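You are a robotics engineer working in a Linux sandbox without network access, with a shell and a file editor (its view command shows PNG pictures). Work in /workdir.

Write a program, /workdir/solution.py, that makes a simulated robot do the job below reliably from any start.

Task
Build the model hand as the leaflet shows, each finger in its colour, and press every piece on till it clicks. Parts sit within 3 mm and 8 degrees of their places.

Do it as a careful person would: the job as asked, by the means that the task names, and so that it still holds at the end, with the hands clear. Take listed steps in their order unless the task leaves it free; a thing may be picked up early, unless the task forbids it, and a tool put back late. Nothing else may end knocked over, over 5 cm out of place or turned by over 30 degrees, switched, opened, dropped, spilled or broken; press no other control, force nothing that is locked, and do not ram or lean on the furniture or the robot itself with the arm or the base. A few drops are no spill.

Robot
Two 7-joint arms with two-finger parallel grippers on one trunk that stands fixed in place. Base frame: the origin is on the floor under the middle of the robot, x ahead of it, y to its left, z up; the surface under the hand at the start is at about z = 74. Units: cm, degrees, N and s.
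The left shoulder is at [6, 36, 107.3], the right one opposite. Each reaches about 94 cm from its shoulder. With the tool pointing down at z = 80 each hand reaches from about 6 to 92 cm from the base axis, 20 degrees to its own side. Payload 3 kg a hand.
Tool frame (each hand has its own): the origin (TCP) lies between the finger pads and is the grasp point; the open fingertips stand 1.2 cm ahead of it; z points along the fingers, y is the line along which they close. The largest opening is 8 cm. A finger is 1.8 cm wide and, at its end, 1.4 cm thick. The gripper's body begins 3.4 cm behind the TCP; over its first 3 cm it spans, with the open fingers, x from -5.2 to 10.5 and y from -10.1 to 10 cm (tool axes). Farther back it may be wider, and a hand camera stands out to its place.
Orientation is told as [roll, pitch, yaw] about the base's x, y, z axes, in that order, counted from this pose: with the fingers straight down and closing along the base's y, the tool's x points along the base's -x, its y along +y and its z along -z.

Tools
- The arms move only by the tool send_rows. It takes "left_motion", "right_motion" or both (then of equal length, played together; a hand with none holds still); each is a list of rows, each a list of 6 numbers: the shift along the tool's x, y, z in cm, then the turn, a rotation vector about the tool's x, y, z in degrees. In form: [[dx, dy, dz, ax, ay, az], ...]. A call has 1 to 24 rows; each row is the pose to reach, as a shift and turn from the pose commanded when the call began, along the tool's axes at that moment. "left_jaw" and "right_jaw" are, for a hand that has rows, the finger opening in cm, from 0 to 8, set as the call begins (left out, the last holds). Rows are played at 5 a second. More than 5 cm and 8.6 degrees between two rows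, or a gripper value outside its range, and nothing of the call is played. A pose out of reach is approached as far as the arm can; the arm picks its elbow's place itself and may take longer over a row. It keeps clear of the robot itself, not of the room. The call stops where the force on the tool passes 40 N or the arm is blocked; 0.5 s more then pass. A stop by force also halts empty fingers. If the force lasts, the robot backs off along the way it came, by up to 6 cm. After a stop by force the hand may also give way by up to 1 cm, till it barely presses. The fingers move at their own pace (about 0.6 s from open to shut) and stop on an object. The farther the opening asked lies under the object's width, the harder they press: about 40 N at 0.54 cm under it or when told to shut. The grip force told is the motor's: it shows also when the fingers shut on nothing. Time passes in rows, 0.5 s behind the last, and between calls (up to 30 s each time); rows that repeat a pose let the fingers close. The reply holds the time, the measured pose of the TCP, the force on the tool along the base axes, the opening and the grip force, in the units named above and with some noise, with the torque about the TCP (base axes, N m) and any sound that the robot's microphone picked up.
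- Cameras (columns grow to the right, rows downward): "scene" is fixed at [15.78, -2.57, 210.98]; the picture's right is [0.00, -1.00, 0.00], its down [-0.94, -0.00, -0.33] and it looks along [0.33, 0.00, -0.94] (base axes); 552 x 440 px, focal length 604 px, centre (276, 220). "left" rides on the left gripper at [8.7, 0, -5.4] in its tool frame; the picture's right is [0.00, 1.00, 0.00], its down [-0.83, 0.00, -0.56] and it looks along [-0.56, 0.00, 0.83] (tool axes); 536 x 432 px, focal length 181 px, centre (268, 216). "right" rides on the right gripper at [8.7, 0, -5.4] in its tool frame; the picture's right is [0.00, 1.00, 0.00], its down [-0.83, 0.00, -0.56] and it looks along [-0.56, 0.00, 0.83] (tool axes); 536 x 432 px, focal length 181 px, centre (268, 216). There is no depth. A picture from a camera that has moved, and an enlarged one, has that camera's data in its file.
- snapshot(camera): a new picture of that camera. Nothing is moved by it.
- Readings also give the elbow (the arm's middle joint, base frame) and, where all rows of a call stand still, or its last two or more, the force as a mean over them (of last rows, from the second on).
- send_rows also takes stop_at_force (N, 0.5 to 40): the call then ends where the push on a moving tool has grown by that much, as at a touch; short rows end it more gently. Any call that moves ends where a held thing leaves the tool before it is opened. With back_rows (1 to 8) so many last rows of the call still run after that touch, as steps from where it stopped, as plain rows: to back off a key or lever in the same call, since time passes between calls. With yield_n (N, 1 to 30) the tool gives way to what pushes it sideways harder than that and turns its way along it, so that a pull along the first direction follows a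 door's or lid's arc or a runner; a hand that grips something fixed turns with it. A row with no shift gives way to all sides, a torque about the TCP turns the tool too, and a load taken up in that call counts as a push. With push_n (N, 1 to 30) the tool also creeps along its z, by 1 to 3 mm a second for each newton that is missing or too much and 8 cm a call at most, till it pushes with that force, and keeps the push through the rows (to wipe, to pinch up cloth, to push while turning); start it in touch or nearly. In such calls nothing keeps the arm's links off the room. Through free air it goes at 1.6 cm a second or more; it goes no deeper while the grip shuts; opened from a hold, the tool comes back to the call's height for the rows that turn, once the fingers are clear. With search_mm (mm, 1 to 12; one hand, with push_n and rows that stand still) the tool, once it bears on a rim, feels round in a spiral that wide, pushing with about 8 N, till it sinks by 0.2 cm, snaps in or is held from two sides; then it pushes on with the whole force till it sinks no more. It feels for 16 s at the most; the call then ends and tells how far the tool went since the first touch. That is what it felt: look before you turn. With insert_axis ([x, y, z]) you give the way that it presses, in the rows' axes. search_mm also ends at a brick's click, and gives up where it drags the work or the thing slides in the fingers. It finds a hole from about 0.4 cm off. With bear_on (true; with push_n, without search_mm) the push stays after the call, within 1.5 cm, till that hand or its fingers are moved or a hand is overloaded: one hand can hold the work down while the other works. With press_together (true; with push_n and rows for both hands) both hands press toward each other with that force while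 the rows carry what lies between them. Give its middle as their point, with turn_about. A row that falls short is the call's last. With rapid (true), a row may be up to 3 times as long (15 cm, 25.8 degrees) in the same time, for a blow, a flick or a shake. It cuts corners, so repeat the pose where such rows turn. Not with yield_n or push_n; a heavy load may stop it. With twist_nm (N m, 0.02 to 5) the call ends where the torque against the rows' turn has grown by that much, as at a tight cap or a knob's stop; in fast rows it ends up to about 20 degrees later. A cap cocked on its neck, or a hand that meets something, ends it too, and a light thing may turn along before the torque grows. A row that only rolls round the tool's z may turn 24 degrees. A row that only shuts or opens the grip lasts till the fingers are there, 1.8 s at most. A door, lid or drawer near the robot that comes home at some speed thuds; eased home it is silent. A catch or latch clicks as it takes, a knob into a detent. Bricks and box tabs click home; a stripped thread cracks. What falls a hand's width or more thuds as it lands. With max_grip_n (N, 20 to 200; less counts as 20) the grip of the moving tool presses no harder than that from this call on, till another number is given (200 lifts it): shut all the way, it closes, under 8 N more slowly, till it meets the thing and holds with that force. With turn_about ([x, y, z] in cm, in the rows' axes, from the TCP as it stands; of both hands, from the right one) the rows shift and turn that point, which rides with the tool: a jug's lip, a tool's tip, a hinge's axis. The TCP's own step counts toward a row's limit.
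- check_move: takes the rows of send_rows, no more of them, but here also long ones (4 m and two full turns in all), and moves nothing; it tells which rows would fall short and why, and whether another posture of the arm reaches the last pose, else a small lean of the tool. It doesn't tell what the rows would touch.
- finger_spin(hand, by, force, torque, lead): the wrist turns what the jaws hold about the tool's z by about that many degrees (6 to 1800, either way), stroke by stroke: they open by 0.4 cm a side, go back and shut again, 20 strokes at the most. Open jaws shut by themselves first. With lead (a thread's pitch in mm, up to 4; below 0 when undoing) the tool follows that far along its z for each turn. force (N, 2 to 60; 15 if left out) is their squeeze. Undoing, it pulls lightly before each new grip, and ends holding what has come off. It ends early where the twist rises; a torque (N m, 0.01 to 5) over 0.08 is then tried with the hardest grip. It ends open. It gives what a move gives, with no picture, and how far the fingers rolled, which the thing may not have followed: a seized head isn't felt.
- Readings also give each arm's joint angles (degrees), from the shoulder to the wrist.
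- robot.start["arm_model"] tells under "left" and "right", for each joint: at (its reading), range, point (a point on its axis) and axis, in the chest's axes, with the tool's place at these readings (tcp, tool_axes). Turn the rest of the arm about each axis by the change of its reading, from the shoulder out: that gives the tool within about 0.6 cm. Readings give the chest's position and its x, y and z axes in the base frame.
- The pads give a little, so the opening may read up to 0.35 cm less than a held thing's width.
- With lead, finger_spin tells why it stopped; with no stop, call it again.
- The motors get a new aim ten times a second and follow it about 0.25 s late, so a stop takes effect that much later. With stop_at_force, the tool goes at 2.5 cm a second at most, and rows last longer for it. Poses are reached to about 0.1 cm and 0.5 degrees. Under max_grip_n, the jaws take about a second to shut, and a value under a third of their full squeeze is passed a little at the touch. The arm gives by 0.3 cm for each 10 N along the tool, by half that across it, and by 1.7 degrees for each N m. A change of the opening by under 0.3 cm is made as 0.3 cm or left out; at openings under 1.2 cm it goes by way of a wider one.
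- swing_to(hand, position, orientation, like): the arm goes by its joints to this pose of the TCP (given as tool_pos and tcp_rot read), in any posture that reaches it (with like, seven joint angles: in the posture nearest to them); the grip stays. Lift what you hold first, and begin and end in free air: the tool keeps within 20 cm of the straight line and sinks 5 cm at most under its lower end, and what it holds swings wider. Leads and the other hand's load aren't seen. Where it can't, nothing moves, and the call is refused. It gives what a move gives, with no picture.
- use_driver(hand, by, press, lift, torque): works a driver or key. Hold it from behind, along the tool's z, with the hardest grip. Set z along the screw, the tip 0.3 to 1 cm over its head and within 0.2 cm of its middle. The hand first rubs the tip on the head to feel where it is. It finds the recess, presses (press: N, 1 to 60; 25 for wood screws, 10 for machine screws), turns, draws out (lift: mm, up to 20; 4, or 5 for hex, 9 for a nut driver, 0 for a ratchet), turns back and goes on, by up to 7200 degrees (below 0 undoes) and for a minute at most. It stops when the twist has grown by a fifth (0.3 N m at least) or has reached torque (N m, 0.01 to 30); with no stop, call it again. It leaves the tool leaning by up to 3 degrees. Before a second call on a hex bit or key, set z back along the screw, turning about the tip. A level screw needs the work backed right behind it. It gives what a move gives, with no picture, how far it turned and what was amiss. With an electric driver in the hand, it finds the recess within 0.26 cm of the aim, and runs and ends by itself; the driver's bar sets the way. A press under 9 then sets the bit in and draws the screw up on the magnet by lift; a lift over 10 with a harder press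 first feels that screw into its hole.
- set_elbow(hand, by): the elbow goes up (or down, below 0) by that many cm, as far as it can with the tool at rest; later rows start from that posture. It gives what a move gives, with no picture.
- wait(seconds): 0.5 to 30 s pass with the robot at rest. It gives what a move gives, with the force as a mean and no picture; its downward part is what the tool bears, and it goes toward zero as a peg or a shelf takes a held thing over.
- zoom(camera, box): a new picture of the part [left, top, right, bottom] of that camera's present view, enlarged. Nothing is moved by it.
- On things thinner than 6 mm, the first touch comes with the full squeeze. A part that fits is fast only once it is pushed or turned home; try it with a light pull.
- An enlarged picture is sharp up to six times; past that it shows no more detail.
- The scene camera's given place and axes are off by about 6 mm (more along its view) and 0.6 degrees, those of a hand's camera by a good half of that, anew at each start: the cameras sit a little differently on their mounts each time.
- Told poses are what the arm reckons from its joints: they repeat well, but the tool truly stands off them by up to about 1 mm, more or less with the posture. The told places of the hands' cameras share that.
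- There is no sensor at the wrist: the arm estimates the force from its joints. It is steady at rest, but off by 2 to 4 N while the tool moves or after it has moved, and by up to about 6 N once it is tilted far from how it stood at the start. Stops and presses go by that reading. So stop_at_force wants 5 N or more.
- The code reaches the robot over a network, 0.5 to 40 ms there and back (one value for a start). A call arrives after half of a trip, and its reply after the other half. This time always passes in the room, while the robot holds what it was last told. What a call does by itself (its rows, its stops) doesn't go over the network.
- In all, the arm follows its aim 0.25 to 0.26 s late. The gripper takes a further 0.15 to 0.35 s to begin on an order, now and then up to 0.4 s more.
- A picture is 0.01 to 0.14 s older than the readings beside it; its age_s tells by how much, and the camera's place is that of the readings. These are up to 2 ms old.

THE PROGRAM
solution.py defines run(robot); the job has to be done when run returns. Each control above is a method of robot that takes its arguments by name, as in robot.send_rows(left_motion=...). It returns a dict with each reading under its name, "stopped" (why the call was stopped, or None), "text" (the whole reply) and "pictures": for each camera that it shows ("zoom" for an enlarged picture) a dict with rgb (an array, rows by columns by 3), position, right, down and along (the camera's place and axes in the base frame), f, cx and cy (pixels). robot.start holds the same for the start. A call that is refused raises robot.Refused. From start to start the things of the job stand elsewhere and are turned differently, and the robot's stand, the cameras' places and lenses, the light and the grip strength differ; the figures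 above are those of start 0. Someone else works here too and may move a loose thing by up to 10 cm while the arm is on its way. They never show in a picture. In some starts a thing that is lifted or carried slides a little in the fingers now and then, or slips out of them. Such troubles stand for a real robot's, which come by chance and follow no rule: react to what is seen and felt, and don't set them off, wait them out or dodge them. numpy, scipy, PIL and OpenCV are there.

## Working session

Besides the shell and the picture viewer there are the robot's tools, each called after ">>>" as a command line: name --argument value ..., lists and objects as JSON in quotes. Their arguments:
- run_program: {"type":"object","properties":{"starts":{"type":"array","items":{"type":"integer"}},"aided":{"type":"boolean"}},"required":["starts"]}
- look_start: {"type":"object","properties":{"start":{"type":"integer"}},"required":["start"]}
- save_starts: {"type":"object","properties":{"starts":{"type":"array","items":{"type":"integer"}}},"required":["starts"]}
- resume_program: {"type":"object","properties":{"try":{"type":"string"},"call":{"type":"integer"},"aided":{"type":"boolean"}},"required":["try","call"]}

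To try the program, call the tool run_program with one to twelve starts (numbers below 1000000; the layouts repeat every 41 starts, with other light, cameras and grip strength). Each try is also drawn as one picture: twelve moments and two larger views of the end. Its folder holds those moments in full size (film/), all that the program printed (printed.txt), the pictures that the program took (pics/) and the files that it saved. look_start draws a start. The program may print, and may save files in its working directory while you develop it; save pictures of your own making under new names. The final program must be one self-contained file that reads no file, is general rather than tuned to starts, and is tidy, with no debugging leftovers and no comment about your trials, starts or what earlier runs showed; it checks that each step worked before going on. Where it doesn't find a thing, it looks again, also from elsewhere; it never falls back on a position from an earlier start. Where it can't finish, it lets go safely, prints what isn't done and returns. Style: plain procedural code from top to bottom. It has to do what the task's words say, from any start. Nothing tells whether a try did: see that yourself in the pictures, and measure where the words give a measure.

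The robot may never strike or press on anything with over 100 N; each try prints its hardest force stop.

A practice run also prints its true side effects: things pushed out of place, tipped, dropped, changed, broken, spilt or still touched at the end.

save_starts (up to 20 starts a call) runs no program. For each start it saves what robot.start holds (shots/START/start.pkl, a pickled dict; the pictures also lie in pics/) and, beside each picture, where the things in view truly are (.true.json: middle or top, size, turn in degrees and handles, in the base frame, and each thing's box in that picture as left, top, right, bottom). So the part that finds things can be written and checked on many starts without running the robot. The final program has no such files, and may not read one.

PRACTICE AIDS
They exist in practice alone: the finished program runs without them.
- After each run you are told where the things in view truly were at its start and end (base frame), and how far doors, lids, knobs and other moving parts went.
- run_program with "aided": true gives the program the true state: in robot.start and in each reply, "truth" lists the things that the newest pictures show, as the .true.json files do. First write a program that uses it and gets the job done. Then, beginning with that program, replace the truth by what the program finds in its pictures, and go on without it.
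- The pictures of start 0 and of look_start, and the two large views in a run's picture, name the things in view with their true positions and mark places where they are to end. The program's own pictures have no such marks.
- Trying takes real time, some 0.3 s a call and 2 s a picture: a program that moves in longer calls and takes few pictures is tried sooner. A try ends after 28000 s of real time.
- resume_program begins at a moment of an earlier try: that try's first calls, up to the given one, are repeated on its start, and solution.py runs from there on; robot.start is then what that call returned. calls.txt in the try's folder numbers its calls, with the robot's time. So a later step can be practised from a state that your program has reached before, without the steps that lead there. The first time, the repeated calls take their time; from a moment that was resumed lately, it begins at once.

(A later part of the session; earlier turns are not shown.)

```bash
cd /workdir; cat dev/p4_plan.py
```

```text
# ---------------------------------------------------------------- reach and room

# The arm: from each joint's frame to the next, the joints' ranges, and the part of these that plans keep to.
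LINKS = [shift(), turn(x=-90), shift(y=-31.6) @ turn(x=90), shift(8.25) @ turn(x=90),
         shift(-8.25, 38.4) @ turn(x=-90), turn(x=90) @ turn(z=180), shift(8.8) @ turn(x=90) @ turn(z=180)]
RANGES = np.array([(-164, 164), (-99, 99), (-164, 164), (6, 174), (-164, 164), (-33, 179), (-209, 119)])
EASY = np.array([(-60, 90), (-93, 93), (-70, 70), (12, 168), (-135, 135), (-15, 173), (-197, 107)])
NEVER = (np.inf, None)
REGRIP = 200


def spare_of(joints, ranges):
    return np.minimum(joints - ranges[:, 0], ranges[:, 1] - joints).min(-1)


def strain_of(joints):
    """How awkward a posture is: twisted, stretched or near the end of a joint's range."""
    return (abs(joints - (15, 0, 0, 0, 0, 0, 0)) @ (0.2, 0, 0.4, 0, 0.1, 0, 0)
            + 4 * np.maximum(0, 55 - joints[..., 3]) + 4 * np.maximum(0, 16 - spare_of(joints, EASY)))


def forward(arm, joints):
    """The tool's pose at these joint angles, and each joint's place and axis."""
    T, points, axes = shift(*arm['shoulder']), [], []
    for link, angle, sign in zip(LINKS, joints, -np.array([arm['side'], -1, arm['side'], 1, arm['side'], 1, arm['side']])):
        T = T @ link @ turn(z=sign * angle)
        points.append(T[:3, 3])
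        axes.append(sign * T[:3, 2])
    return T @ shift(z=20.7), np.array(points), np.array(axes)


def track(arm, joints, poses):
    """The postures that rows through these poses lead to, as the arm moves its joints the least; they end where it can't follow."""
    postures, least = [], min(3, spare_of(joints, RANGES) - 0.5)
    for goal in poses:
        for share in (0.3, 0.5, 1, 1):
            T, points, axes = forward(arm, joints)
            J = np.c_[np.cross(axes, T[:3, 3] - points) / 100, axes]
            error = np.r_[np.degrees(goal - T)[:3, 3] / 100, turn_of(goal @ np.linalg.inv(T))]
            joints = joints + share * J @ np.linalg.solve(J.T @ J + 1e-5 * np.eye(6), error)
        if spare_of(joints, RANGES) < least or np.linalg.norm(error) > 0.5:
            break
        postures.append(joints)
    return postures


def posture(arm, T):
    """The arm's easiest posture for this tool pose: (strain, joint angles)."""
    mirror = -arm['side']
    q7 = mirror * np.radians(np.arange(*EASY[6], 3))[:, None]
    z6 = T[:3, 2]
    x6 = np.cos(q7) * T[:3, 0] - np.sin(q7) * T[:3, 1]
    y6 = np.sin(q7) * T[:3, 0] + np.cos(q7) * T[:3, 1]
    span = T[:3, 3] - 20.7 * z6 + 8.8 * x6 - arm['shoulder']
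    found = []
    with np.errstate(invalid='ignore'):
        q4 = np.radians(26.76) + np.arccos(((span ** 2).sum(1, keepdims=True) - 32.66 ** 2 - 39.276 ** 2) / (2 * 32.66 * 39.276))
        across = 8.25 * np.cos(q4) - 31.6 * np.sin(q4) - 8.25
        along = 8.25 * np.sin(q4) + 31.6 * np.cos(q4) + 38.4
        a, b = span @ z6[:, None], -(span * x6).sum(1, keepdims=True)
        for branch in (1, -1):
            q6 = (np.arctan2(b, a) + branch * np.arccos(along / np.hypot(a, b)) + np.pi / 2) % (2 * np.pi) - np.pi / 2
            z4 = np.cos(q6) * z6 - np.sin(q6) * x6
            x4 = (span - along * z4) / across
            y4 = np.cross(z4, x4)
            q5 = np.arctan2(-(y6 * x4).sum(1), (y6 * y4).sum(1))
            z3, x3 = np.cos(q4) * z4 - np.sin(q4) * x4, np.sin(q4) * z4 + np.cos(q4) * x4
            for lean in (1, -1):
                q1, q3 = np.arctan2(lean * z3[:, 1], lean * z3[:, 0]), np.arctan2(lean * y4[:, 2], -lean * x3[:, 2])
                found.append(np.c_[mirror * q1, lean * np.arccos(z3[:, 2]), mirror * q3, q4, mirror * q5, q6, mirror * q7])
        found = np.degrees(np.vstack(found))
        found = found[spare_of(found, EASY) > 0]
    return (strain_of(found).min(), found[strain_of(found).argmin()]) if len(found) else NEVER


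def limbs_at(arm, joints):
    """Points along the forearm and on the wrist."""
    T, points, _ = forward(arm, joints)
    return np.vstack([np.linspace(points[3], points[4], 9), apply(T, (0, 0, -22.7))])


def surface(parts, step):
    """Points spread over the faces of these convex parts."""
    points = []
    for part in parts:
        for a, b, c in part[ConvexHull(part).simplices]:
            count = int(max(map(np.linalg.norm, (b - a, c - b, a - c))) / step * 1.5) + 1
            i, j = np.tril_indices(count + 1)
            points.append(a + np.outer(i / count, b - a) + np.outer(j / count, c - b))
    points = np.vstack(parts + points)
    return points[np.unique(np.rint(points / step), axis=0, return_index=True)[1]]


def solids(parts):
    """Each convex part as its corners and the planes of its faces."""
    return [(part, np.unique(ConvexHull(part).equations.round(4), axis=0)) for part in parts]


CLOUDS = {name: surface(parts, 0.25 if name in PIECES else 1.5 if name == 'leaflet' else 0.4) for name, parts in SHAPES.items()}
GRIPPER_CLOUD = surface(GRIPPER_BODY + finger_shape(8), 1.0)
BODY = solids(GRIPPER_BODY)


def rest_pose(hand):
    return tool_pose((54, 34 * SIDE[hand], 107), -110 * SIDE[hand])


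def gripper_cloud(T, name=None, grip=None):
    """Points on a gripper at this pose and on what it holds."""
    return np.vstack([apply(T, GRIPPER_CLOUD)] + ([apply(T @ grip, CLOUDS[name])] if name else []))


def obstacles(job, hand, without=()):
    """Points on the things that this hand must keep off, and on the other hand at rest."""
    cloud = np.vstack([apply(T, CLOUDS[name]) for name, T in job['things'].items() if name not in without]
                      + [gripper_cloud(rest_pose(OTHER[hand]))])
    return cloud[cloud[:, 2] > TABLE + 0.1]


def clearance(cloud, T, bodies, enough=3.0):
    """The least distance from the points to these solids at the pose T."""
    corners = apply(T, np.vstack([part for part, _ in bodies]))
    near = cloud[cloud[:, 2] > corners[:, 2].min() - enough]
    near = near[((near > corners.min(0) - enough) & (near < corners.max(0) + enough)).all(1)]
    local = (near - T[:3, 3]) @ T[:3, :3]
    for part, faces in bodies:
        close = local[((local > part.min(0) - enough) & (local < part.max(0) + enough)).all(1)]
        enough = (close @ faces[:, :3].T + faces[:, 3]).max(1).min(initial=enough)
    return enough


def arm_room(job, T, limbs, cloud):
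    """The room round the gripper's body and the arm, less what their rough shapes may be off by."""
    corners = apply(T, np.vstack(GRIPPER_BODY))
    high = cloud[cloud[:, 2] > limbs[:, 2].min() - 11][::7]
    limb_room = min(cdist(high, limbs).min(initial=np.inf),
                    limbs[:, 2].min() - TABLE, job['edges']['left'] - limbs[:, 1].max() - 1) - 7.5
    return min(limb_room, clearance(cloud, T, BODY) - 0.4, corners[:, 2].min() - TABLE - 0.4,
               job['edges']['left'] - corners[:, 1].max() - 2)


def effort(job, hand, T, cloud, fingers, beat=np.inf):
    """The arm's strain at this tool pose plus a charge for little room; inf where it can't be done or can't beat that."""
    strain, joints = posture(job[hand], T)
    if strain >= beat or posture(job[hand], raised(T, 5))[1] is None:
        return np.inf
    tips = lowest(T, [part for part, _ in fingers])
    room = min(clearance(cloud[cloud[:, 2] > tips - 0.08], T, fingers, 1.0), arm_room(job, T, limbs_at(job[hand], joints), cloud))
    return strain + 150 * max(0, 1 - room / 0.8) ** 2 + 300 * (room < 0.05) if room > -0.15 else np.inf


# ---------------------------------------------------------------- choosing grips

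def seatable(name, grip):
    """Whether a part held in this pose (in the tool frame) can be pressed home."""
    tcp = np.linalg.inv(grip)[:3, 3]
    lean = np.degrees(np.arccos(-grip[2, 2]))
    if name == 'palm':
        return abs(grip[1, 1]) > 0.98 and lean < 32 and abs(tcp[0]) < 1.8 and tcp[2] > 4.5
    return abs(grip[1, 2]) < 0.1 and lean < 72 and 0.9 < tcp[2] < PIECES[name][1] + 0.3 and np.hypot(*tcp[:2]) < 1.25


def plan_seat(job, hand, name, grip, like=None):
    """The easiest tool pose, if possible like a given one, that has the held part in its place: (effort, pose)."""
    if not seatable(name, grip):
        return NEVER
    model = places(job['site'])
    earlier = dict(itertools.takewhile(lambda part: part[0] != name, model.items()))
    cloud = obstacles(with_things(job, earlier), hand, [name, 'model'])
    cloud = cloud[cloud[:, 2] > TABLE + 2.5]
    width = 2.4 if name == 'palm' else 1.85 * PIECES[name][0]
    fingers = solids(finger_shape(width + 1.3, 0.65))
    best = NEVER
    spin = heading((np.linalg.inv(grip))[:3, 1]) - 90
    for yaw in [spin] if name == 'palm' else sorted(range(-180, 180, 6), key=lambda yaw: abs(wrap(2 * yaw))):
        T = model[name] @ turn(z=yaw - spin) @ np.linalg.inv(grip)
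        charge = abs(wrap(2 * (yaw - spin * (name == 'palm')))) / 4 if like is None else 4 * apart(T, like)[1]
        best = min(best, (charge + effort(job, hand, T, cloud, fingers, best[0] - charge), T), key=lambda plan: plan[0])
    return best


def from_above(point, yaw, pitch, levels=(0, 1, 2, 3)):
    """Tool poses with the pads' middle over this point and the fingertips just above a level; each with the depth of its bite."""
    T = tool_pose(point, yaw, pitch) @ shift(z=-0.3)
    T = raised(T, TABLE + 0.15 - lowest(T, finger_shape(0)))
    return [(raised(T, level), point[2] - TABLE - level) for level in levels if 0.55 < point[2] - TABLE - level < 2.1]


def piece_grips(name, pose):
    """Ways to take a piece: across it, askew or by its ends; each as (charge, tool pose)."""
    radius, length, peg_radius = PIECES[name]
    standing = pose[2, 2] > 0.9
    for way in range(0, 360, 15):
        askew = abs(wrap(2 * way)) / 2
        if askew in (45, 60) and not standing:
            continue
        centre = np.clip(length - 1, 1.4, 2.2) if askew == 0 or standing else (length + 0.8 * bool(peg_radius) * (askew > 45)) / 2
        for pitch in (-45, -35, -24, 0, 20):
            for aside in (0, -0.5, 0.5):
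                yaw = heading(pose[:3, 2]) + way
                point = apply(pose, (0, 0, centre)) + apply(turn(z=yaw), (aside, 0, 0))
                charge = 70 * abs(aside) + (0 if standing else 2.5 * askew if askew < 45 else 260 - 2 * askew)
                for T, bite in from_above(point, yaw, pitch):
                    yield charge + 80 * max(0, 0.75 - bite) + 0.4 * (pitch + 45), T


def palm_grips(pose):
    """Ways to take the palm: by its faces if it stands, by the thumb if it lies."""
    if pose[2, 2] > 0.7:
        for x in (0, -1.5, 1.5, -3.3, 3.3):
            for z in (6.7, 7.2):
                for yaw in (0, 180):
                    for pitch in range(-60, 61, 15):
                        yield 10 * abs(x) + abs(pitch) / 2 + 30 * (z - 6.7), pose @ tool_pose((x, 0, z), yaw, pitch)
    else:
        along = heading(pose[:3, :3] @ (np.cos(np.radians(25)), 0, -np.sin(np.radians(25))))
        for yaw in (along, along + 180):
            for pitch, out in itertools.product((0, 20, -20, -35, -45), (0, 0.35)):
                for T, bite in from_above(apply(pose, (-7.25 - out, 0, 3.4)), yaw, pitch):
                    yield abs(pitch) / 2 + 60 * out + 100 * max(0, 1.1 - bite), T


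def stand_grips(pose):
    for yaw in (0, 180):
        for pitch in (0, -15, 15, -30):
            yield abs(pitch), pose @ tool_pose((0, 0, 5.2), yaw, pitch)


def plan_grip(job, name, hands, only_seatable=False):
    """The best way to take a part: (effort, {hand, tool, opening, width}). A grip from which it can be seated is worth more."""
    pose = job['things'][name]
    own = apply(pose, CLOUDS[name])
    ways = stand_grips(pose) if name == 'stand' else palm_grips(pose) if name == 'palm' else piece_grips(name, pose)
    ways = [(charge, name == 'stand' or seatable(name, np.linalg.inv(T) @ pose), T) for charge, T in ways]
    ways = sorted(((charge + REGRIP * (not direct), direct, T) for charge, direct, T in ways if direct or not only_seatable), key=lambda way: way[0])
    best = NEVER
    for hand in sorted((hand for hand in hands if SIDE[hand] * pose[1, 3] > -18), key=lambda hand: -SIDE[hand] * pose[1, 3]):
        others = obstacles(job, hand, [name])
        for charge, direct, T in ways:
            if charge + 10 > best[0]:
                break
            local = apply(np.linalg.inv(T), own)
            between = (abs(local[:, 0]) < 1.2) & (abs(local[:, 1]) < 3) & (local[:, 2] < 1.3)
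            width = np.ptp(local[between, 1])
            centre = local[between, 1].min() + width / 2
            T = T @ shift(y=centre)
            beside = own[abs(local[:, 1] - centre) > width / 2 + 0.4]
            for spare in (0.7, 0.35) if clearance(own, T, BODY) > 0.4 else ():
                fingers = solids(finger_shape(width + 2 * spare, spare))
                cost = charge + 120 * (0.7 - spare) + effort(job, hand, T, others, fingers, best[0] - charge)
                if cost < best[0] and clearance(beside, T, fingers) > 0.08:
                    if direct and name != 'stand':
                        cost += np.clip(plan_seat(job, hand, name, np.linalg.inv(T) @ pose)[0] - 40, 0, REGRIP + 20)
                    if cost < best[0]:
                        best = cost, {'hand': hand, 'tool': T, 'opening': width + 2 * spare, 'width': width}
    return best


def with_things(job, things):
    """The job as it would be with these things at these poses."""
    return dict(job, things={**job['things'], **things})


def plan_site(job, hand, grip):
    """Where to build: near the robot, the thumb toward it, as far from the other things as can be. Gives (effort, pose)."""
    cloud = obstacles(job, hand, ['stand'])
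    fixed = obstacles(job, hand, ['stand', *PIECES])
    base, fingers = solids(STAND_BASE), solids(finger_shape(5))
    loose = np.array([middle(name, T)[:2] for name, T in job['things'].items() if name in PIECES or name == 'palm'])
    best = NEVER
    for x, y in np.mgrid[39:53, -10:11:2].reshape(2, -1).T:
        site = shift(x, y, TABLE)
        beyond = np.linalg.norm(np.maximum(abs(loose - (x, y)) - (7, 5), 0), axis=1)
        cost = 3 * abs(x - 48) + 2 * abs(y) + (np.maximum(0, 10 - beyond) ** 2).sum() + 200 * (clearance(cloud, site, base) < 1)
        if cost < best[0] and x - 9 > job['edges']['near'] and clearance(fixed, site, base) > 1:
            best = min(best, (cost + effort(job, hand, site @ np.linalg.inv(grip), fixed, fingers), site), key=lambda plan: plan[0])
    return best


def plan_aside(job, hand):
    """The tool pose that lays the held part on a free spot from which it is easily taken again: (effort, pose)."""
    name, grip = job[hand]['load'], job[hand]['grip']
    up = grip[:3, 2]
    if name == 'palm' and abs(grip[1, 1]) < 0.7:
        up = -np.sign(grip[2, 1]) * grip[:3, 1]
    elif name in PIECES and up[2] > -0.85:
        up = unit(up * up[2] - (0, 0, 1))
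    level = turning(up, (0, 0, 1))
    level = turn(z=-heading((level @ grip)[:3, 2 if name in PIECES else 0])) @ level
    level = shift(*-middle(name, level @ grip)[:2]) @ level
    level = raised(level, TABLE - min(lowest(level @ grip, SHAPES[name]), lowest(level, finger_shape(0)) - 0.1))
    future = with_things(job, {'model': job['site']} if 'site' in job else {})
    cloud, fingers = obstacles(future, hand), solids(finger_shape(job[hand]['gap'] + 1.4))
    spots = np.mgrid[job['edges']['near'] + 9:68:3, 8:42:3].reshape(2, -1).T * (1, SIDE[hand])
    room = cKDTree(cloud[cloud[:, 2] < TABLE + 25, :2]).query(spots)[0] - (3 if name in PIECES else 8)
    charges = 12 * np.maximum(0, 8 - room) + np.linalg.norm(spots - (54, 20 * SIDE[hand]), axis=1)
    best = NEVER
    for k in [k for k in np.argsort(charges) if room[k] > 0.5][:12]:
        inward = heading(job[hand]['shoulder'][:2] - spots[k])
        for extra in (0, 35, -35, 70, -70):
            T = shift(*spots[k]) @ turn(z=inward + extra) @ level
            cost = charges[k] + effort(job, hand, T, cloud, fingers, best[0] - charges[k])
            if cost + 10 < best[0]:
                again = plan_grip(with_things(future, {name: T @ grip}), name, [hand], only_seatable=True)[0]
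                best = min(best, (cost + min(again, 500), T), key=lambda plan: plan[0])
        if best[0] < charges[k] + 80:
            break
    return best


def plan_handover(job, giver):
    """Tool poses in the air for the giver and the taker of the palm, the easiest first."""
    taker, grip = OTHER[giver], job[giver]['grip']
    clouds = {hand: obstacles(job, hand) for hand in SIDE}
    clouds = {hand: cloud[cloud[:, 2] < TABLE + 35] for hand, cloud in clouds.items()}
    flat = turn(x=-90 * np.sign(grip[2, 1])) @ shift(*-PALM_MIDDLE)
    takes = [tool_pose((0.5, 0, 6.9), yaw, pitch) for yaw, pitch in ((180, 20), (0, -20))]
    fingers, found = solids(finger_shape(6)), []
    for x, y, lean, yaw in itertools.product((50, 60), (-10, 0, 10), (0, 25, 50), range(0, 360, 15)):
        pose = shift(x, y, 101) @ turn(x=-SIDE[giver] * lean) @ turn(z=yaw) @ flat
        give = pose @ np.linalg.inv(grip)
        give_strain, give_joints = posture(job[giver], give)
        for take in (pose @ T for T in takes if give_strain < 100):
            strain, joints = posture(job[taker], take)
            strain = max(strain, posture(job[taker], take @ shift(z=-7))[0])
            if strain < 100 and cdist(limbs_at(job[taker], joints), limbs_at(job[giver], give_joints)).min() > 20:
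                found.append((give_strain + strain, give, take))
    return [(give, take) for _, give, take in sorted(found, key=lambda plan: plan[0])[:40]
            if effort(job, giver, give, clouds[giver], fingers) < 100
            and effort(job, taker, take, np.vstack([clouds[taker], gripper_cloud(give)]), fingers) < 150]
```

```bash
cd /workdir; cat dev/p5_move.py dev/p6_look.py
```

```text
# ---------------------------------------------------------------- moving

class Trouble(Exception):
    """A step didn't go as it should."""


def note(job, reply):
    """Keeps the readings of a reply."""
    for hand in SIDE:
        arm = job[hand]
        attitude = Rotation.from_euler('xyz', reply[hand + '_tcp_rot'], degrees=True).as_rotvec(degrees=True)
        arm['tool'] = shift(*(arm['bias'] + reply[hand + '_tool_pos'])) @ turn(*attitude) @ DOWN
        arm['joints'], arm['gap'] = np.array(reply[hand + '_joint angles']), reply[hand + '_finger_gap']
    return reply


def rows_to(start, poses):
    """These poses as rows from the pose start; the turn keeps growing past half a circle."""
    rows = [np.zeros(6)]
    for step in np.linalg.inv(start) @ poses:
        near = turn_of(step)
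        far = near - 360 * unit(near + 1e-9)
        rows.append(np.r_[step[:3, 3], min(near, far, key=lambda way: np.linalg.norm(way - rows[-1][3:]))])
    return np.array(rows[1:]).tolist()


def lean_and_yaw(T):
    """A tool's attitude as a yaw of the upright tool followed by a lean (a level rotation vector)."""
    lean = turn_of(turning((0, 0, -1), T[:3, 2]))
    return lean, heading((turn(*-lean) @ T)[:3, 1]) - 90


def between(a, b, about=0.0):
    """Row by row from a to b: straight, leaning evenly, and rolling the way round that is nearest to about."""
    (lean_a, yaw_a), (lean_b, yaw_b) = lean_and_yaw(a), lean_and_yaw(b)
    roll = about + wrap(yaw_b - yaw_a - about)
    count = int(max(apart(a, b)[0] / 4, (np.linalg.norm(lean_b - lean_a) + abs(roll)) / 7.5)) + 1
    return [shift(*(a[:3, 3] + s * (b[:3, 3] - a[:3, 3]))) @ turn(*(lean_a + s * (lean_b - lean_a))) @ turn(z=yaw_a + s * roll) @ DOWN
            for s in np.arange(1, count + 1) / count]


def send(job, hand, poses, **options):
    """One call of rows through these poses; notices a load that has gone."""
    arm = job[hand]
    reply = note(job, job['robot'].send_rows(**{hand + '_motion': rows_to(arm['tool'], poses)}, **options))
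    log('send', hand, len(poses), options, arm['tool'][:3, 3], 'off', np.array(apart(arm['tool'], poses[-1])), arm['gap'], np.array(arm['joints']).round().astype(int), extra(reply))  # dbg
    if arm['load'] and arm['gap'] < 0.5:
        arm['load'] = None
        raise Trouble('it slipped out of the fingers')
    return reply


def follow(job, hand, poses):
    """Takes the tool through these poses, which are a row apart."""
    for k in range(0, len(poses), 23):
        stretch = poses[k:k + 23]
        reply = send(job, hand, stretch + stretch[-1:])
        distance, angle = apart(job[hand]['tool'], stretch[-1])
        if reply['stopped'] or distance > 0.9 or angle > 3:
            raise Trouble(f"the {hand} hand didn't get there: {reply['stopped'] or 'out of reach'}")


def move(job, hand, goal):
    follow(job, hand, between(job[hand]['tool'], goal))


def settle(job, hand, goal):
    """Takes out what a move has left between the tool and its goal."""
    for _ in range(2):
        distance, angle = apart(job[hand]['tool'], goal)
        if distance > 0.07 or angle > 0.4:
            move(job, hand, goal)


def feel(job, hand, goal, force):
    """Moves slowly toward the goal till something pushes back; gives how far the tool stayed short."""
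    send(job, hand, between(job[hand]['tool'], goal), stop_at_force=force)
    return apart(job[hand]['tool'], goal)[0]


def jaws(job, hand, opening):
    if abs(job[hand]['gap'] - opening) > 0.15:
        send(job, hand, [job[hand]['tool']], **{hand + '_jaw': float(np.clip(opening, 0, 8))})


def room_along(job, hand, postures):
    """The least room that the arm, the fingers and their load have in these postures."""
    arm, other = job[hand], job[OTHER[hand]]
    cloud = np.vstack([obstacles(job, hand), gripper_cloud(other['tool'], other['load'], other['grip'])])
    parts = finger_shape(arm['gap']) + (placed(arm['grip'], SHAPES[arm['load']]) if arm['load'] else [])
    bodies, least = solids(parts), np.inf
    for joints in postures:
        T = forward(arm, joints)[0]
        least = min(least, clearance(cloud, T, bodies), lowest(T, parts) - TABLE, arm_room(job, T, limbs_at(arm, joints), cloud))
    return least


def route(job, hand, goal):
    """Legs of rows to the goal: up, across as low as there is room, and down. None if the arm can't go that way."""
    arm = job[hand]
    start, easiest = arm['tool'], posture(arm, goal)[0]
    short = wrap(lean_and_yaw(goal)[1] - lean_and_yaw(start)[1])
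    for roll in (short, short - np.copysign(360, short)):
        ways = [(0, None)]
        for height in np.arange(min(start[2, 3], goal[2, 3]), 125, 2.5):
            a, b = (raised(T, max(0, height - T[2, 3])) for T in (start, goal))
            up, across, down = between(start, a), between(a, b, roll), between(b, goal)
            postures = track(arm, arm['joints'], up + across + down)
            if len(postures) == len(up + across + down) and strain_of(postures[-1]) < easiest + 90:
                ways.append((min(2, round(room_along(job, hand, postures[len(up) - 1:-len(down)]), 1)), (up, across, down)))
            if ways[-1][0] == 2:
                break
        room, legs = max(ways, key=lambda way: way[0])
        log('route', hand, 'roll', round(roll), 'room', room, 'z', legs and round(legs[1][0][2, 3]), len(ways), postures and postures[-1].round().astype(int) if room < 2 else 'ok')  # dbg
        if legs:
            legs = [leg for leg, origin in zip(legs, [start, legs[0][-1], legs[1][-1]]) if len(leg) > 1 or max(apart(origin, leg[0])) > 0.01]
            path = [T for leg in legs for T in leg] + [goal]
            marks = path[::-(len(path) // 24 + 1)][::-1]
            text = job['robot'].check_move(**{hand + '_motion': rows_to(start, marks)})['text']
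            if 'every row is in reach' in text:
                return legs
            log('check_move', text)  # dbg
    return None


def way_out(arm, T, joints):
    """From the tool pose T, the poses and postures toward open air over the middle of the arm's side, as far as it can follow."""
    span = T[:2, 3] - arm['shoulder'][:2]
    x, y = arm['shoulder'][:2] + span * np.clip(np.linalg.norm(span), 48, 55) / np.linalg.norm(span)
    clear = raised(T, np.clip(104 - T[2, 3], 0, 10))
    poses = between(T, clear) + between(clear, shift(x - T[0, 3], np.clip(y, -24, 24) - T[1, 3], 112 - T[2, 3]) @ T)
    return list(zip(poses, track(arm, joints, poses)))


def swing(job, hand, goal):
    """Goes by the joints to open air over the goal, into the posture that suits the goal."""
    arm = job[hand]
    joints = posture(arm, goal)[1]
    if joints is None:
        raise Trouble(f'out of reach for the {hand} hand')
    leaving, coming = way_out(arm, arm['tool'], arm['joints']), way_out(arm, goal, joints)
    while leaving and room_along(job, hand, [leaving[-1][1]]) < 1:
        leaving.pop()
    legs = leaving and route(job, hand, leaving[-1][0])
    for leg in legs or [between(arm['tool'], raised(arm['tool'], max(0, 100 - arm['tool'][2, 3])))]:
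        follow(job, hand, leg)
    for above, joints in coming[::-1]:
        if min(above[2, 3], arm['tool'][2, 3]) > 95 and room_along(job, hand, np.linspace(arm['joints'], joints, 16)[1:]) > 0.5:
            attitude = Rotation.from_matrix((above @ DOWN)[:3, :3]).as_euler('xyz', degrees=True)
            note(job, job['robot'].swing_to(hand=hand, position=above[:3, 3].tolist(), orientation=attitude.tolist(), like=joints.tolist()))
            log('swing', hand, above[:3, 3], joints.round(), arm['joints'].round())  # dbg
            return


def travel(job, hand, goal):
    """Takes the tool to the goal clear of everything; where rows won't do, the arm first changes its posture."""
    legs = route(job, hand, goal)
    for via in (goal, rest_pose(hand), goal):
        if legs is None:
            swing(job, hand, via)
            legs = route(job, hand, goal)
    if legs is None:
        raise Trouble(f'no way there for the {hand} hand')
    for leg in legs:
        follow(job, hand, leg)


def rest(job, hand):
    """Takes a hand out of the way."""
    if apart(job[hand]['tool'], rest_pose(hand))[0] > 2:
        travel(job, hand, rest_pose(hand))


# ---------------------------------------------------------------- looking

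# For one survey after another: the x of the camera's two stations, and their distance from the middle.
STATIONS = [((52, 77), 22), ((51, 72), 29), ((56, 81), 16)]


def enlarged(job, hand, column, row, half):
    """A picture of the part of this hand's view that lies half a width round a pixel."""
    rows, columns = job[hand]['first']['rgb'].shape[:2]
    half = np.clip(half, 45, columns / 2) * np.array([1, rows / columns])
    centre = np.clip((column, row), half, (columns, rows) - half)
    box = np.rint(np.r_[centre - half, centre + half]).astype(int).tolist()
    return job['robot'].zoom(camera=hand, box=box)['pictures']['zoom']


def look(job, hand, point, half, hiding=()):
    """A view of what lies within half (cm) of a point."""
    arm, lens = job[hand], job[hand]['first']
    x, y, z = apply(np.linalg.inv(arm['tool'] @ arm['camera']['mount']), point)
    picture = enlarged(job, hand, *(lens['f'] * np.array([x, y, half]) / z + (lens['cx'], lens['cy'], 0)))
    return make_view(picture, arm['gap'], arm['camera'], hiding)


def camera_at(eye, yaw, slant):
    """The tool pose that has the camera at eye, looking along yaw and by slant off straight down."""
    return tool_pose(eye, yaw, slant - 34.2) @ shift(*-MOUNT[:3, 3])


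def calibrate(arm, pictures):
    """Finds from plain pictures, the first of them mostly of the table, the camera's mount and the table's colour in it."""
    views = [make_view(picture, 8, {'mount': MOUNT, 'table': np.zeros(2, np.float32)}) for picture in pictures + [arm['first']]]
    mounts = [np.linalg.inv(MOUNT) @ mount for mount in map(true_mount, views) if mount is not None] or [np.eye(4)]
    offset = np.median([np.r_[mount[:3, 3], turn_of(mount)] for mount in mounts], 0)
    log('mount', np.array([np.r_[mount[:3, 3], turn_of(mount)] for mount in mounts]).tolist())  # dbg
    arm['camera'] = {'mount': MOUNT @ shift(*offset[:3]) @ turn(*offset[3:]),
                     'table': np.median(views[0]['chroma'][140:250, 130:400].reshape(-1, 2), 0)}


def built_parts(job):
    """The poses of the stand and of what is on it."""
    return {name: T for name, T in places(job['things']['stand']).items() if name == 'stand' or name in job['built']}


def note_stand(job, stand):
    """Notes where the stand is, with all that is on it."""
    job['site'] = job['things']['stand'] = stand
    job['things'].update(built_parts(job))


def model_looks(job):
    """The parts of the model so far, in the stand's frame, by their colour."""
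    shapes = {'wood': STAND_BASE, 'grey': list(STUMP[:1] if 'palm' in job['built'] else STUMP)}
    for name, T in places(np.eye(4)).items():
        if name in job['built']:
            shapes.setdefault('grey' if name == 'palm' else name[0], []).extend(placed(T, SHAPES[name]))
    return shapes


def floor_map(job, without=None):
    """The heights on which a part can lie; very high where none can."""
    under = {name: T for name, T in job['things'].items() if name not in [*PIECES, *job['built'], without]}
    return np.where(open_table(job['edges'], under['leaflet']), height_map(under), TABLE + 30)


def survey(job):
    """Looks over the whole table with both cameras, each time from other stations, and notes where everything is."""
    places_x, y = STATIONS[job['surveys'] % len(STATIONS)]
    job['surveys'] += 1
    wide, views = {}, []
    for hand, side in SIDE.items():
        arm, plain, tiles = job[hand], [], []
        rest(job, OTHER[hand])
        for x in places_x:
            travel(job, hand, camera_at((x, side * y, 112), 180, 0))
            jaws(job, hand, 8)
            plain.append(job['robot'].snapshot(camera=hand)['pictures'][hand])
            tiles += [enlarged(job, hand, arm['first']['cx'] + side * inward, arm['first']['cy'] - 24, 107) for inward in (55, -41)]
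        if 'camera' not in arm:
            calibrate(arm, plain)
        wide[hand] = [make_view(picture, 8, arm['camera']) for picture in plain]
        views += wide[hand] + [make_view(picture, 8, arm['camera']) for picture in tiles]
    keep('survey', views)  # dbg
    if job['surveys'] == 1:
        job['edges'] = {'near': 40 - table_edge(wide['right'][0], (40, -22, TABLE), (-1, 0, 0)),
                        'left': 44 + table_edge(wide['left'][0], (52, 44, TABLE), (0, 1, 0)),
                        'right': -44 - table_edge(wide['right'][0], (52, -44, TABLE), (0, -1, 0))}
    find_all(job, views, [wide[hand][1] for hand in SIDE])
    log('surveyed', job['edges'], show(job))  # dbg


def find_all(job, views, far_views):
    """Notes the poses of the leaflet, the wooden things and the loose parts, as far as these views show them."""
    before, things = job['things'], {'leaflet': find_leaflet(far_views)}
    table = open_table(job['edges'], things['leaflet'])
    things.update(find_wooden(views, table))
    if 'stand' not in things:
        raise Trouble("the stand doesn't show")
    if not job['built']:
        things['stand'] = right_way_round(things['stand'], views)
    elif things['stand'][:3, 0] @ before['stand'][:3, 0] < 0:
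        things['stand'] = things['stand'] @ turn(z=180)
    job['things'], job['sure'] = things, False
    things.update(built_parts(job))
    if 'palm' not in things:
        palm = find_palm(views, table & ~footprint(placed(things['stand'], STUMP), 0.5), floor_map(job))
        if palm is not None:
            things['palm'] = palm
    things.update(find_pieces(views, [name for name in PIECES if name not in things], floor_map(job), built_parts(job)))


def close_views(job, hand, T, point, half):
    """Two enlarged views of a point, from different places over the tool pose T."""
    arm, views = job[hand], []
    rest(job, OTHER[hand])
    back = np.r_[unit((arm['shoulder'] - T[:3, 3])[:2]), 0]
    for height, aside in ((half + 3, 4), (half, -1)):
        options = [shift(*(pull * back)) @ raised(T, height + more) @ shift(y=aside * way)
                   for more in (0, 4, 10, 18) for pull in (0, 3) for way in (1, -1)]
        pose = next((pose for pose in options if posture(arm, pose)[0] < posture(arm, T)[0] + 40
                     and room_along(job, hand, track(arm, posture(arm, pose)[1], [pose @ shift(y=y) for y in (-2, 0, 2)])) > 1), None)
        if pose is None:
            raise Trouble('no place to look from')
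        travel(job, hand, pose)
        jaws(job, hand, 8)
        views.append(look(job, hand, point, half))
    return views


def inspect(job, name, hand, T):
    """Measures a part and its neighbours from close by, over the tool pose T."""
    things = job['things']
    old = things[name]
    point = middle(name, old)
    views = close_views(job, hand, T, point, 6 if name in PIECES else 11)
    keep('inspect', views, name, dict(things))  # dbg
    for other in ('long board', 'short board', 'rack'):
        if other in things and np.linalg.norm(apply(things[other], CLOUDS[other]) - point, axis=1).min() < 5:
            quality, seen = fit(things[other], looks(other), views, [0.3, 0.3, 0.01, 0.01, 0.01, 1], (0.6, 0.4, 0.2, 0.2))
            log('neighbour', other, quality, apart(things[other], seen))  # dbg
            things[other] = seen
    if name in PIECES:
        kin = [other for other in PIECES if other[0] == name[0] and other not in job['built']]
        found = find_pieces(views, kin, floor_map(job), built_parts(job), (point, 3))
        quality = float(bool(found))
        if found and name not in found and min(found) in things:
            things[name] = things[min(found)]
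        elif name not in found:
            del things[name]
        things.update(found)
    elif name == 'palm':
        quality, seen = fit(old, looks(name), views, [1, 1, 0.5, 6, 6, 6], (1.0, 0.7, 0.5, 0.3, 0.2, 0.1, 0.1))
        things[name] = grounded(name, seen, floor_map(job, name), views)
    else:
        quality, things[name] = fit(old, model_looks(job), views, ON_TABLE, (1.0, 0.7, 0.5, 0.3, 0.2, 0.1, 0.1))
    log('inspected', name, quality, name in things and np.array(apart(old, things[name])), show(job, name))  # dbg
    if quality < 0.35 or name not in things:
        raise Trouble('it is not where it was seen')


def measure_grip(job, hand, view, spread):
    """Corrects the pose of the held part in the fingers from a view of it."""
    arm = job[hand]
    shapes = looks(arm['load'])
    colour_scores(view, *shapes)
    local = dict(view, eye=apply(np.linalg.inv(arm['tool']), view['eye']), axes=view['axes'] @ arm['tool'][:3, :3])
    found = [fit(arm['grip'], shapes, [local], spread)]
    if found[0][0] < 0.6:
        found += [fit(shift(x, 0, z) @ turn(y=angle) @ arm['grip'], shapes, [local], 2 * np.array(spread), (1.0, 0.8, 0.5, 0.3, 0.2, 0.1, 0.1))
                  for x, z in ((0, 0), (0.6, 0), (-0.6, 0), (0, 0.6), (0, -0.6)) for angle in (0, -20, 20)]
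    quality, grip = max([found[0]] + [(quality - 0.1, grip) for quality, grip in found[1:]], key=lambda f: f[0])
    keep('grip', [local], arm['load'], arm['grip'], grip)  # dbg
    log('grip', arm['load'], quality, len(found), (grip - arm['grip'])[:3, 3], turn_of(grip @ np.linalg.inv(arm['grip'])), show({'things': {arm['load']: arm['tool'] @ grip}}))  # dbg
    if quality < 0.3:
        raise Trouble("it doesn't show in the fingers as it should")
    arm['grip'] = grip
```

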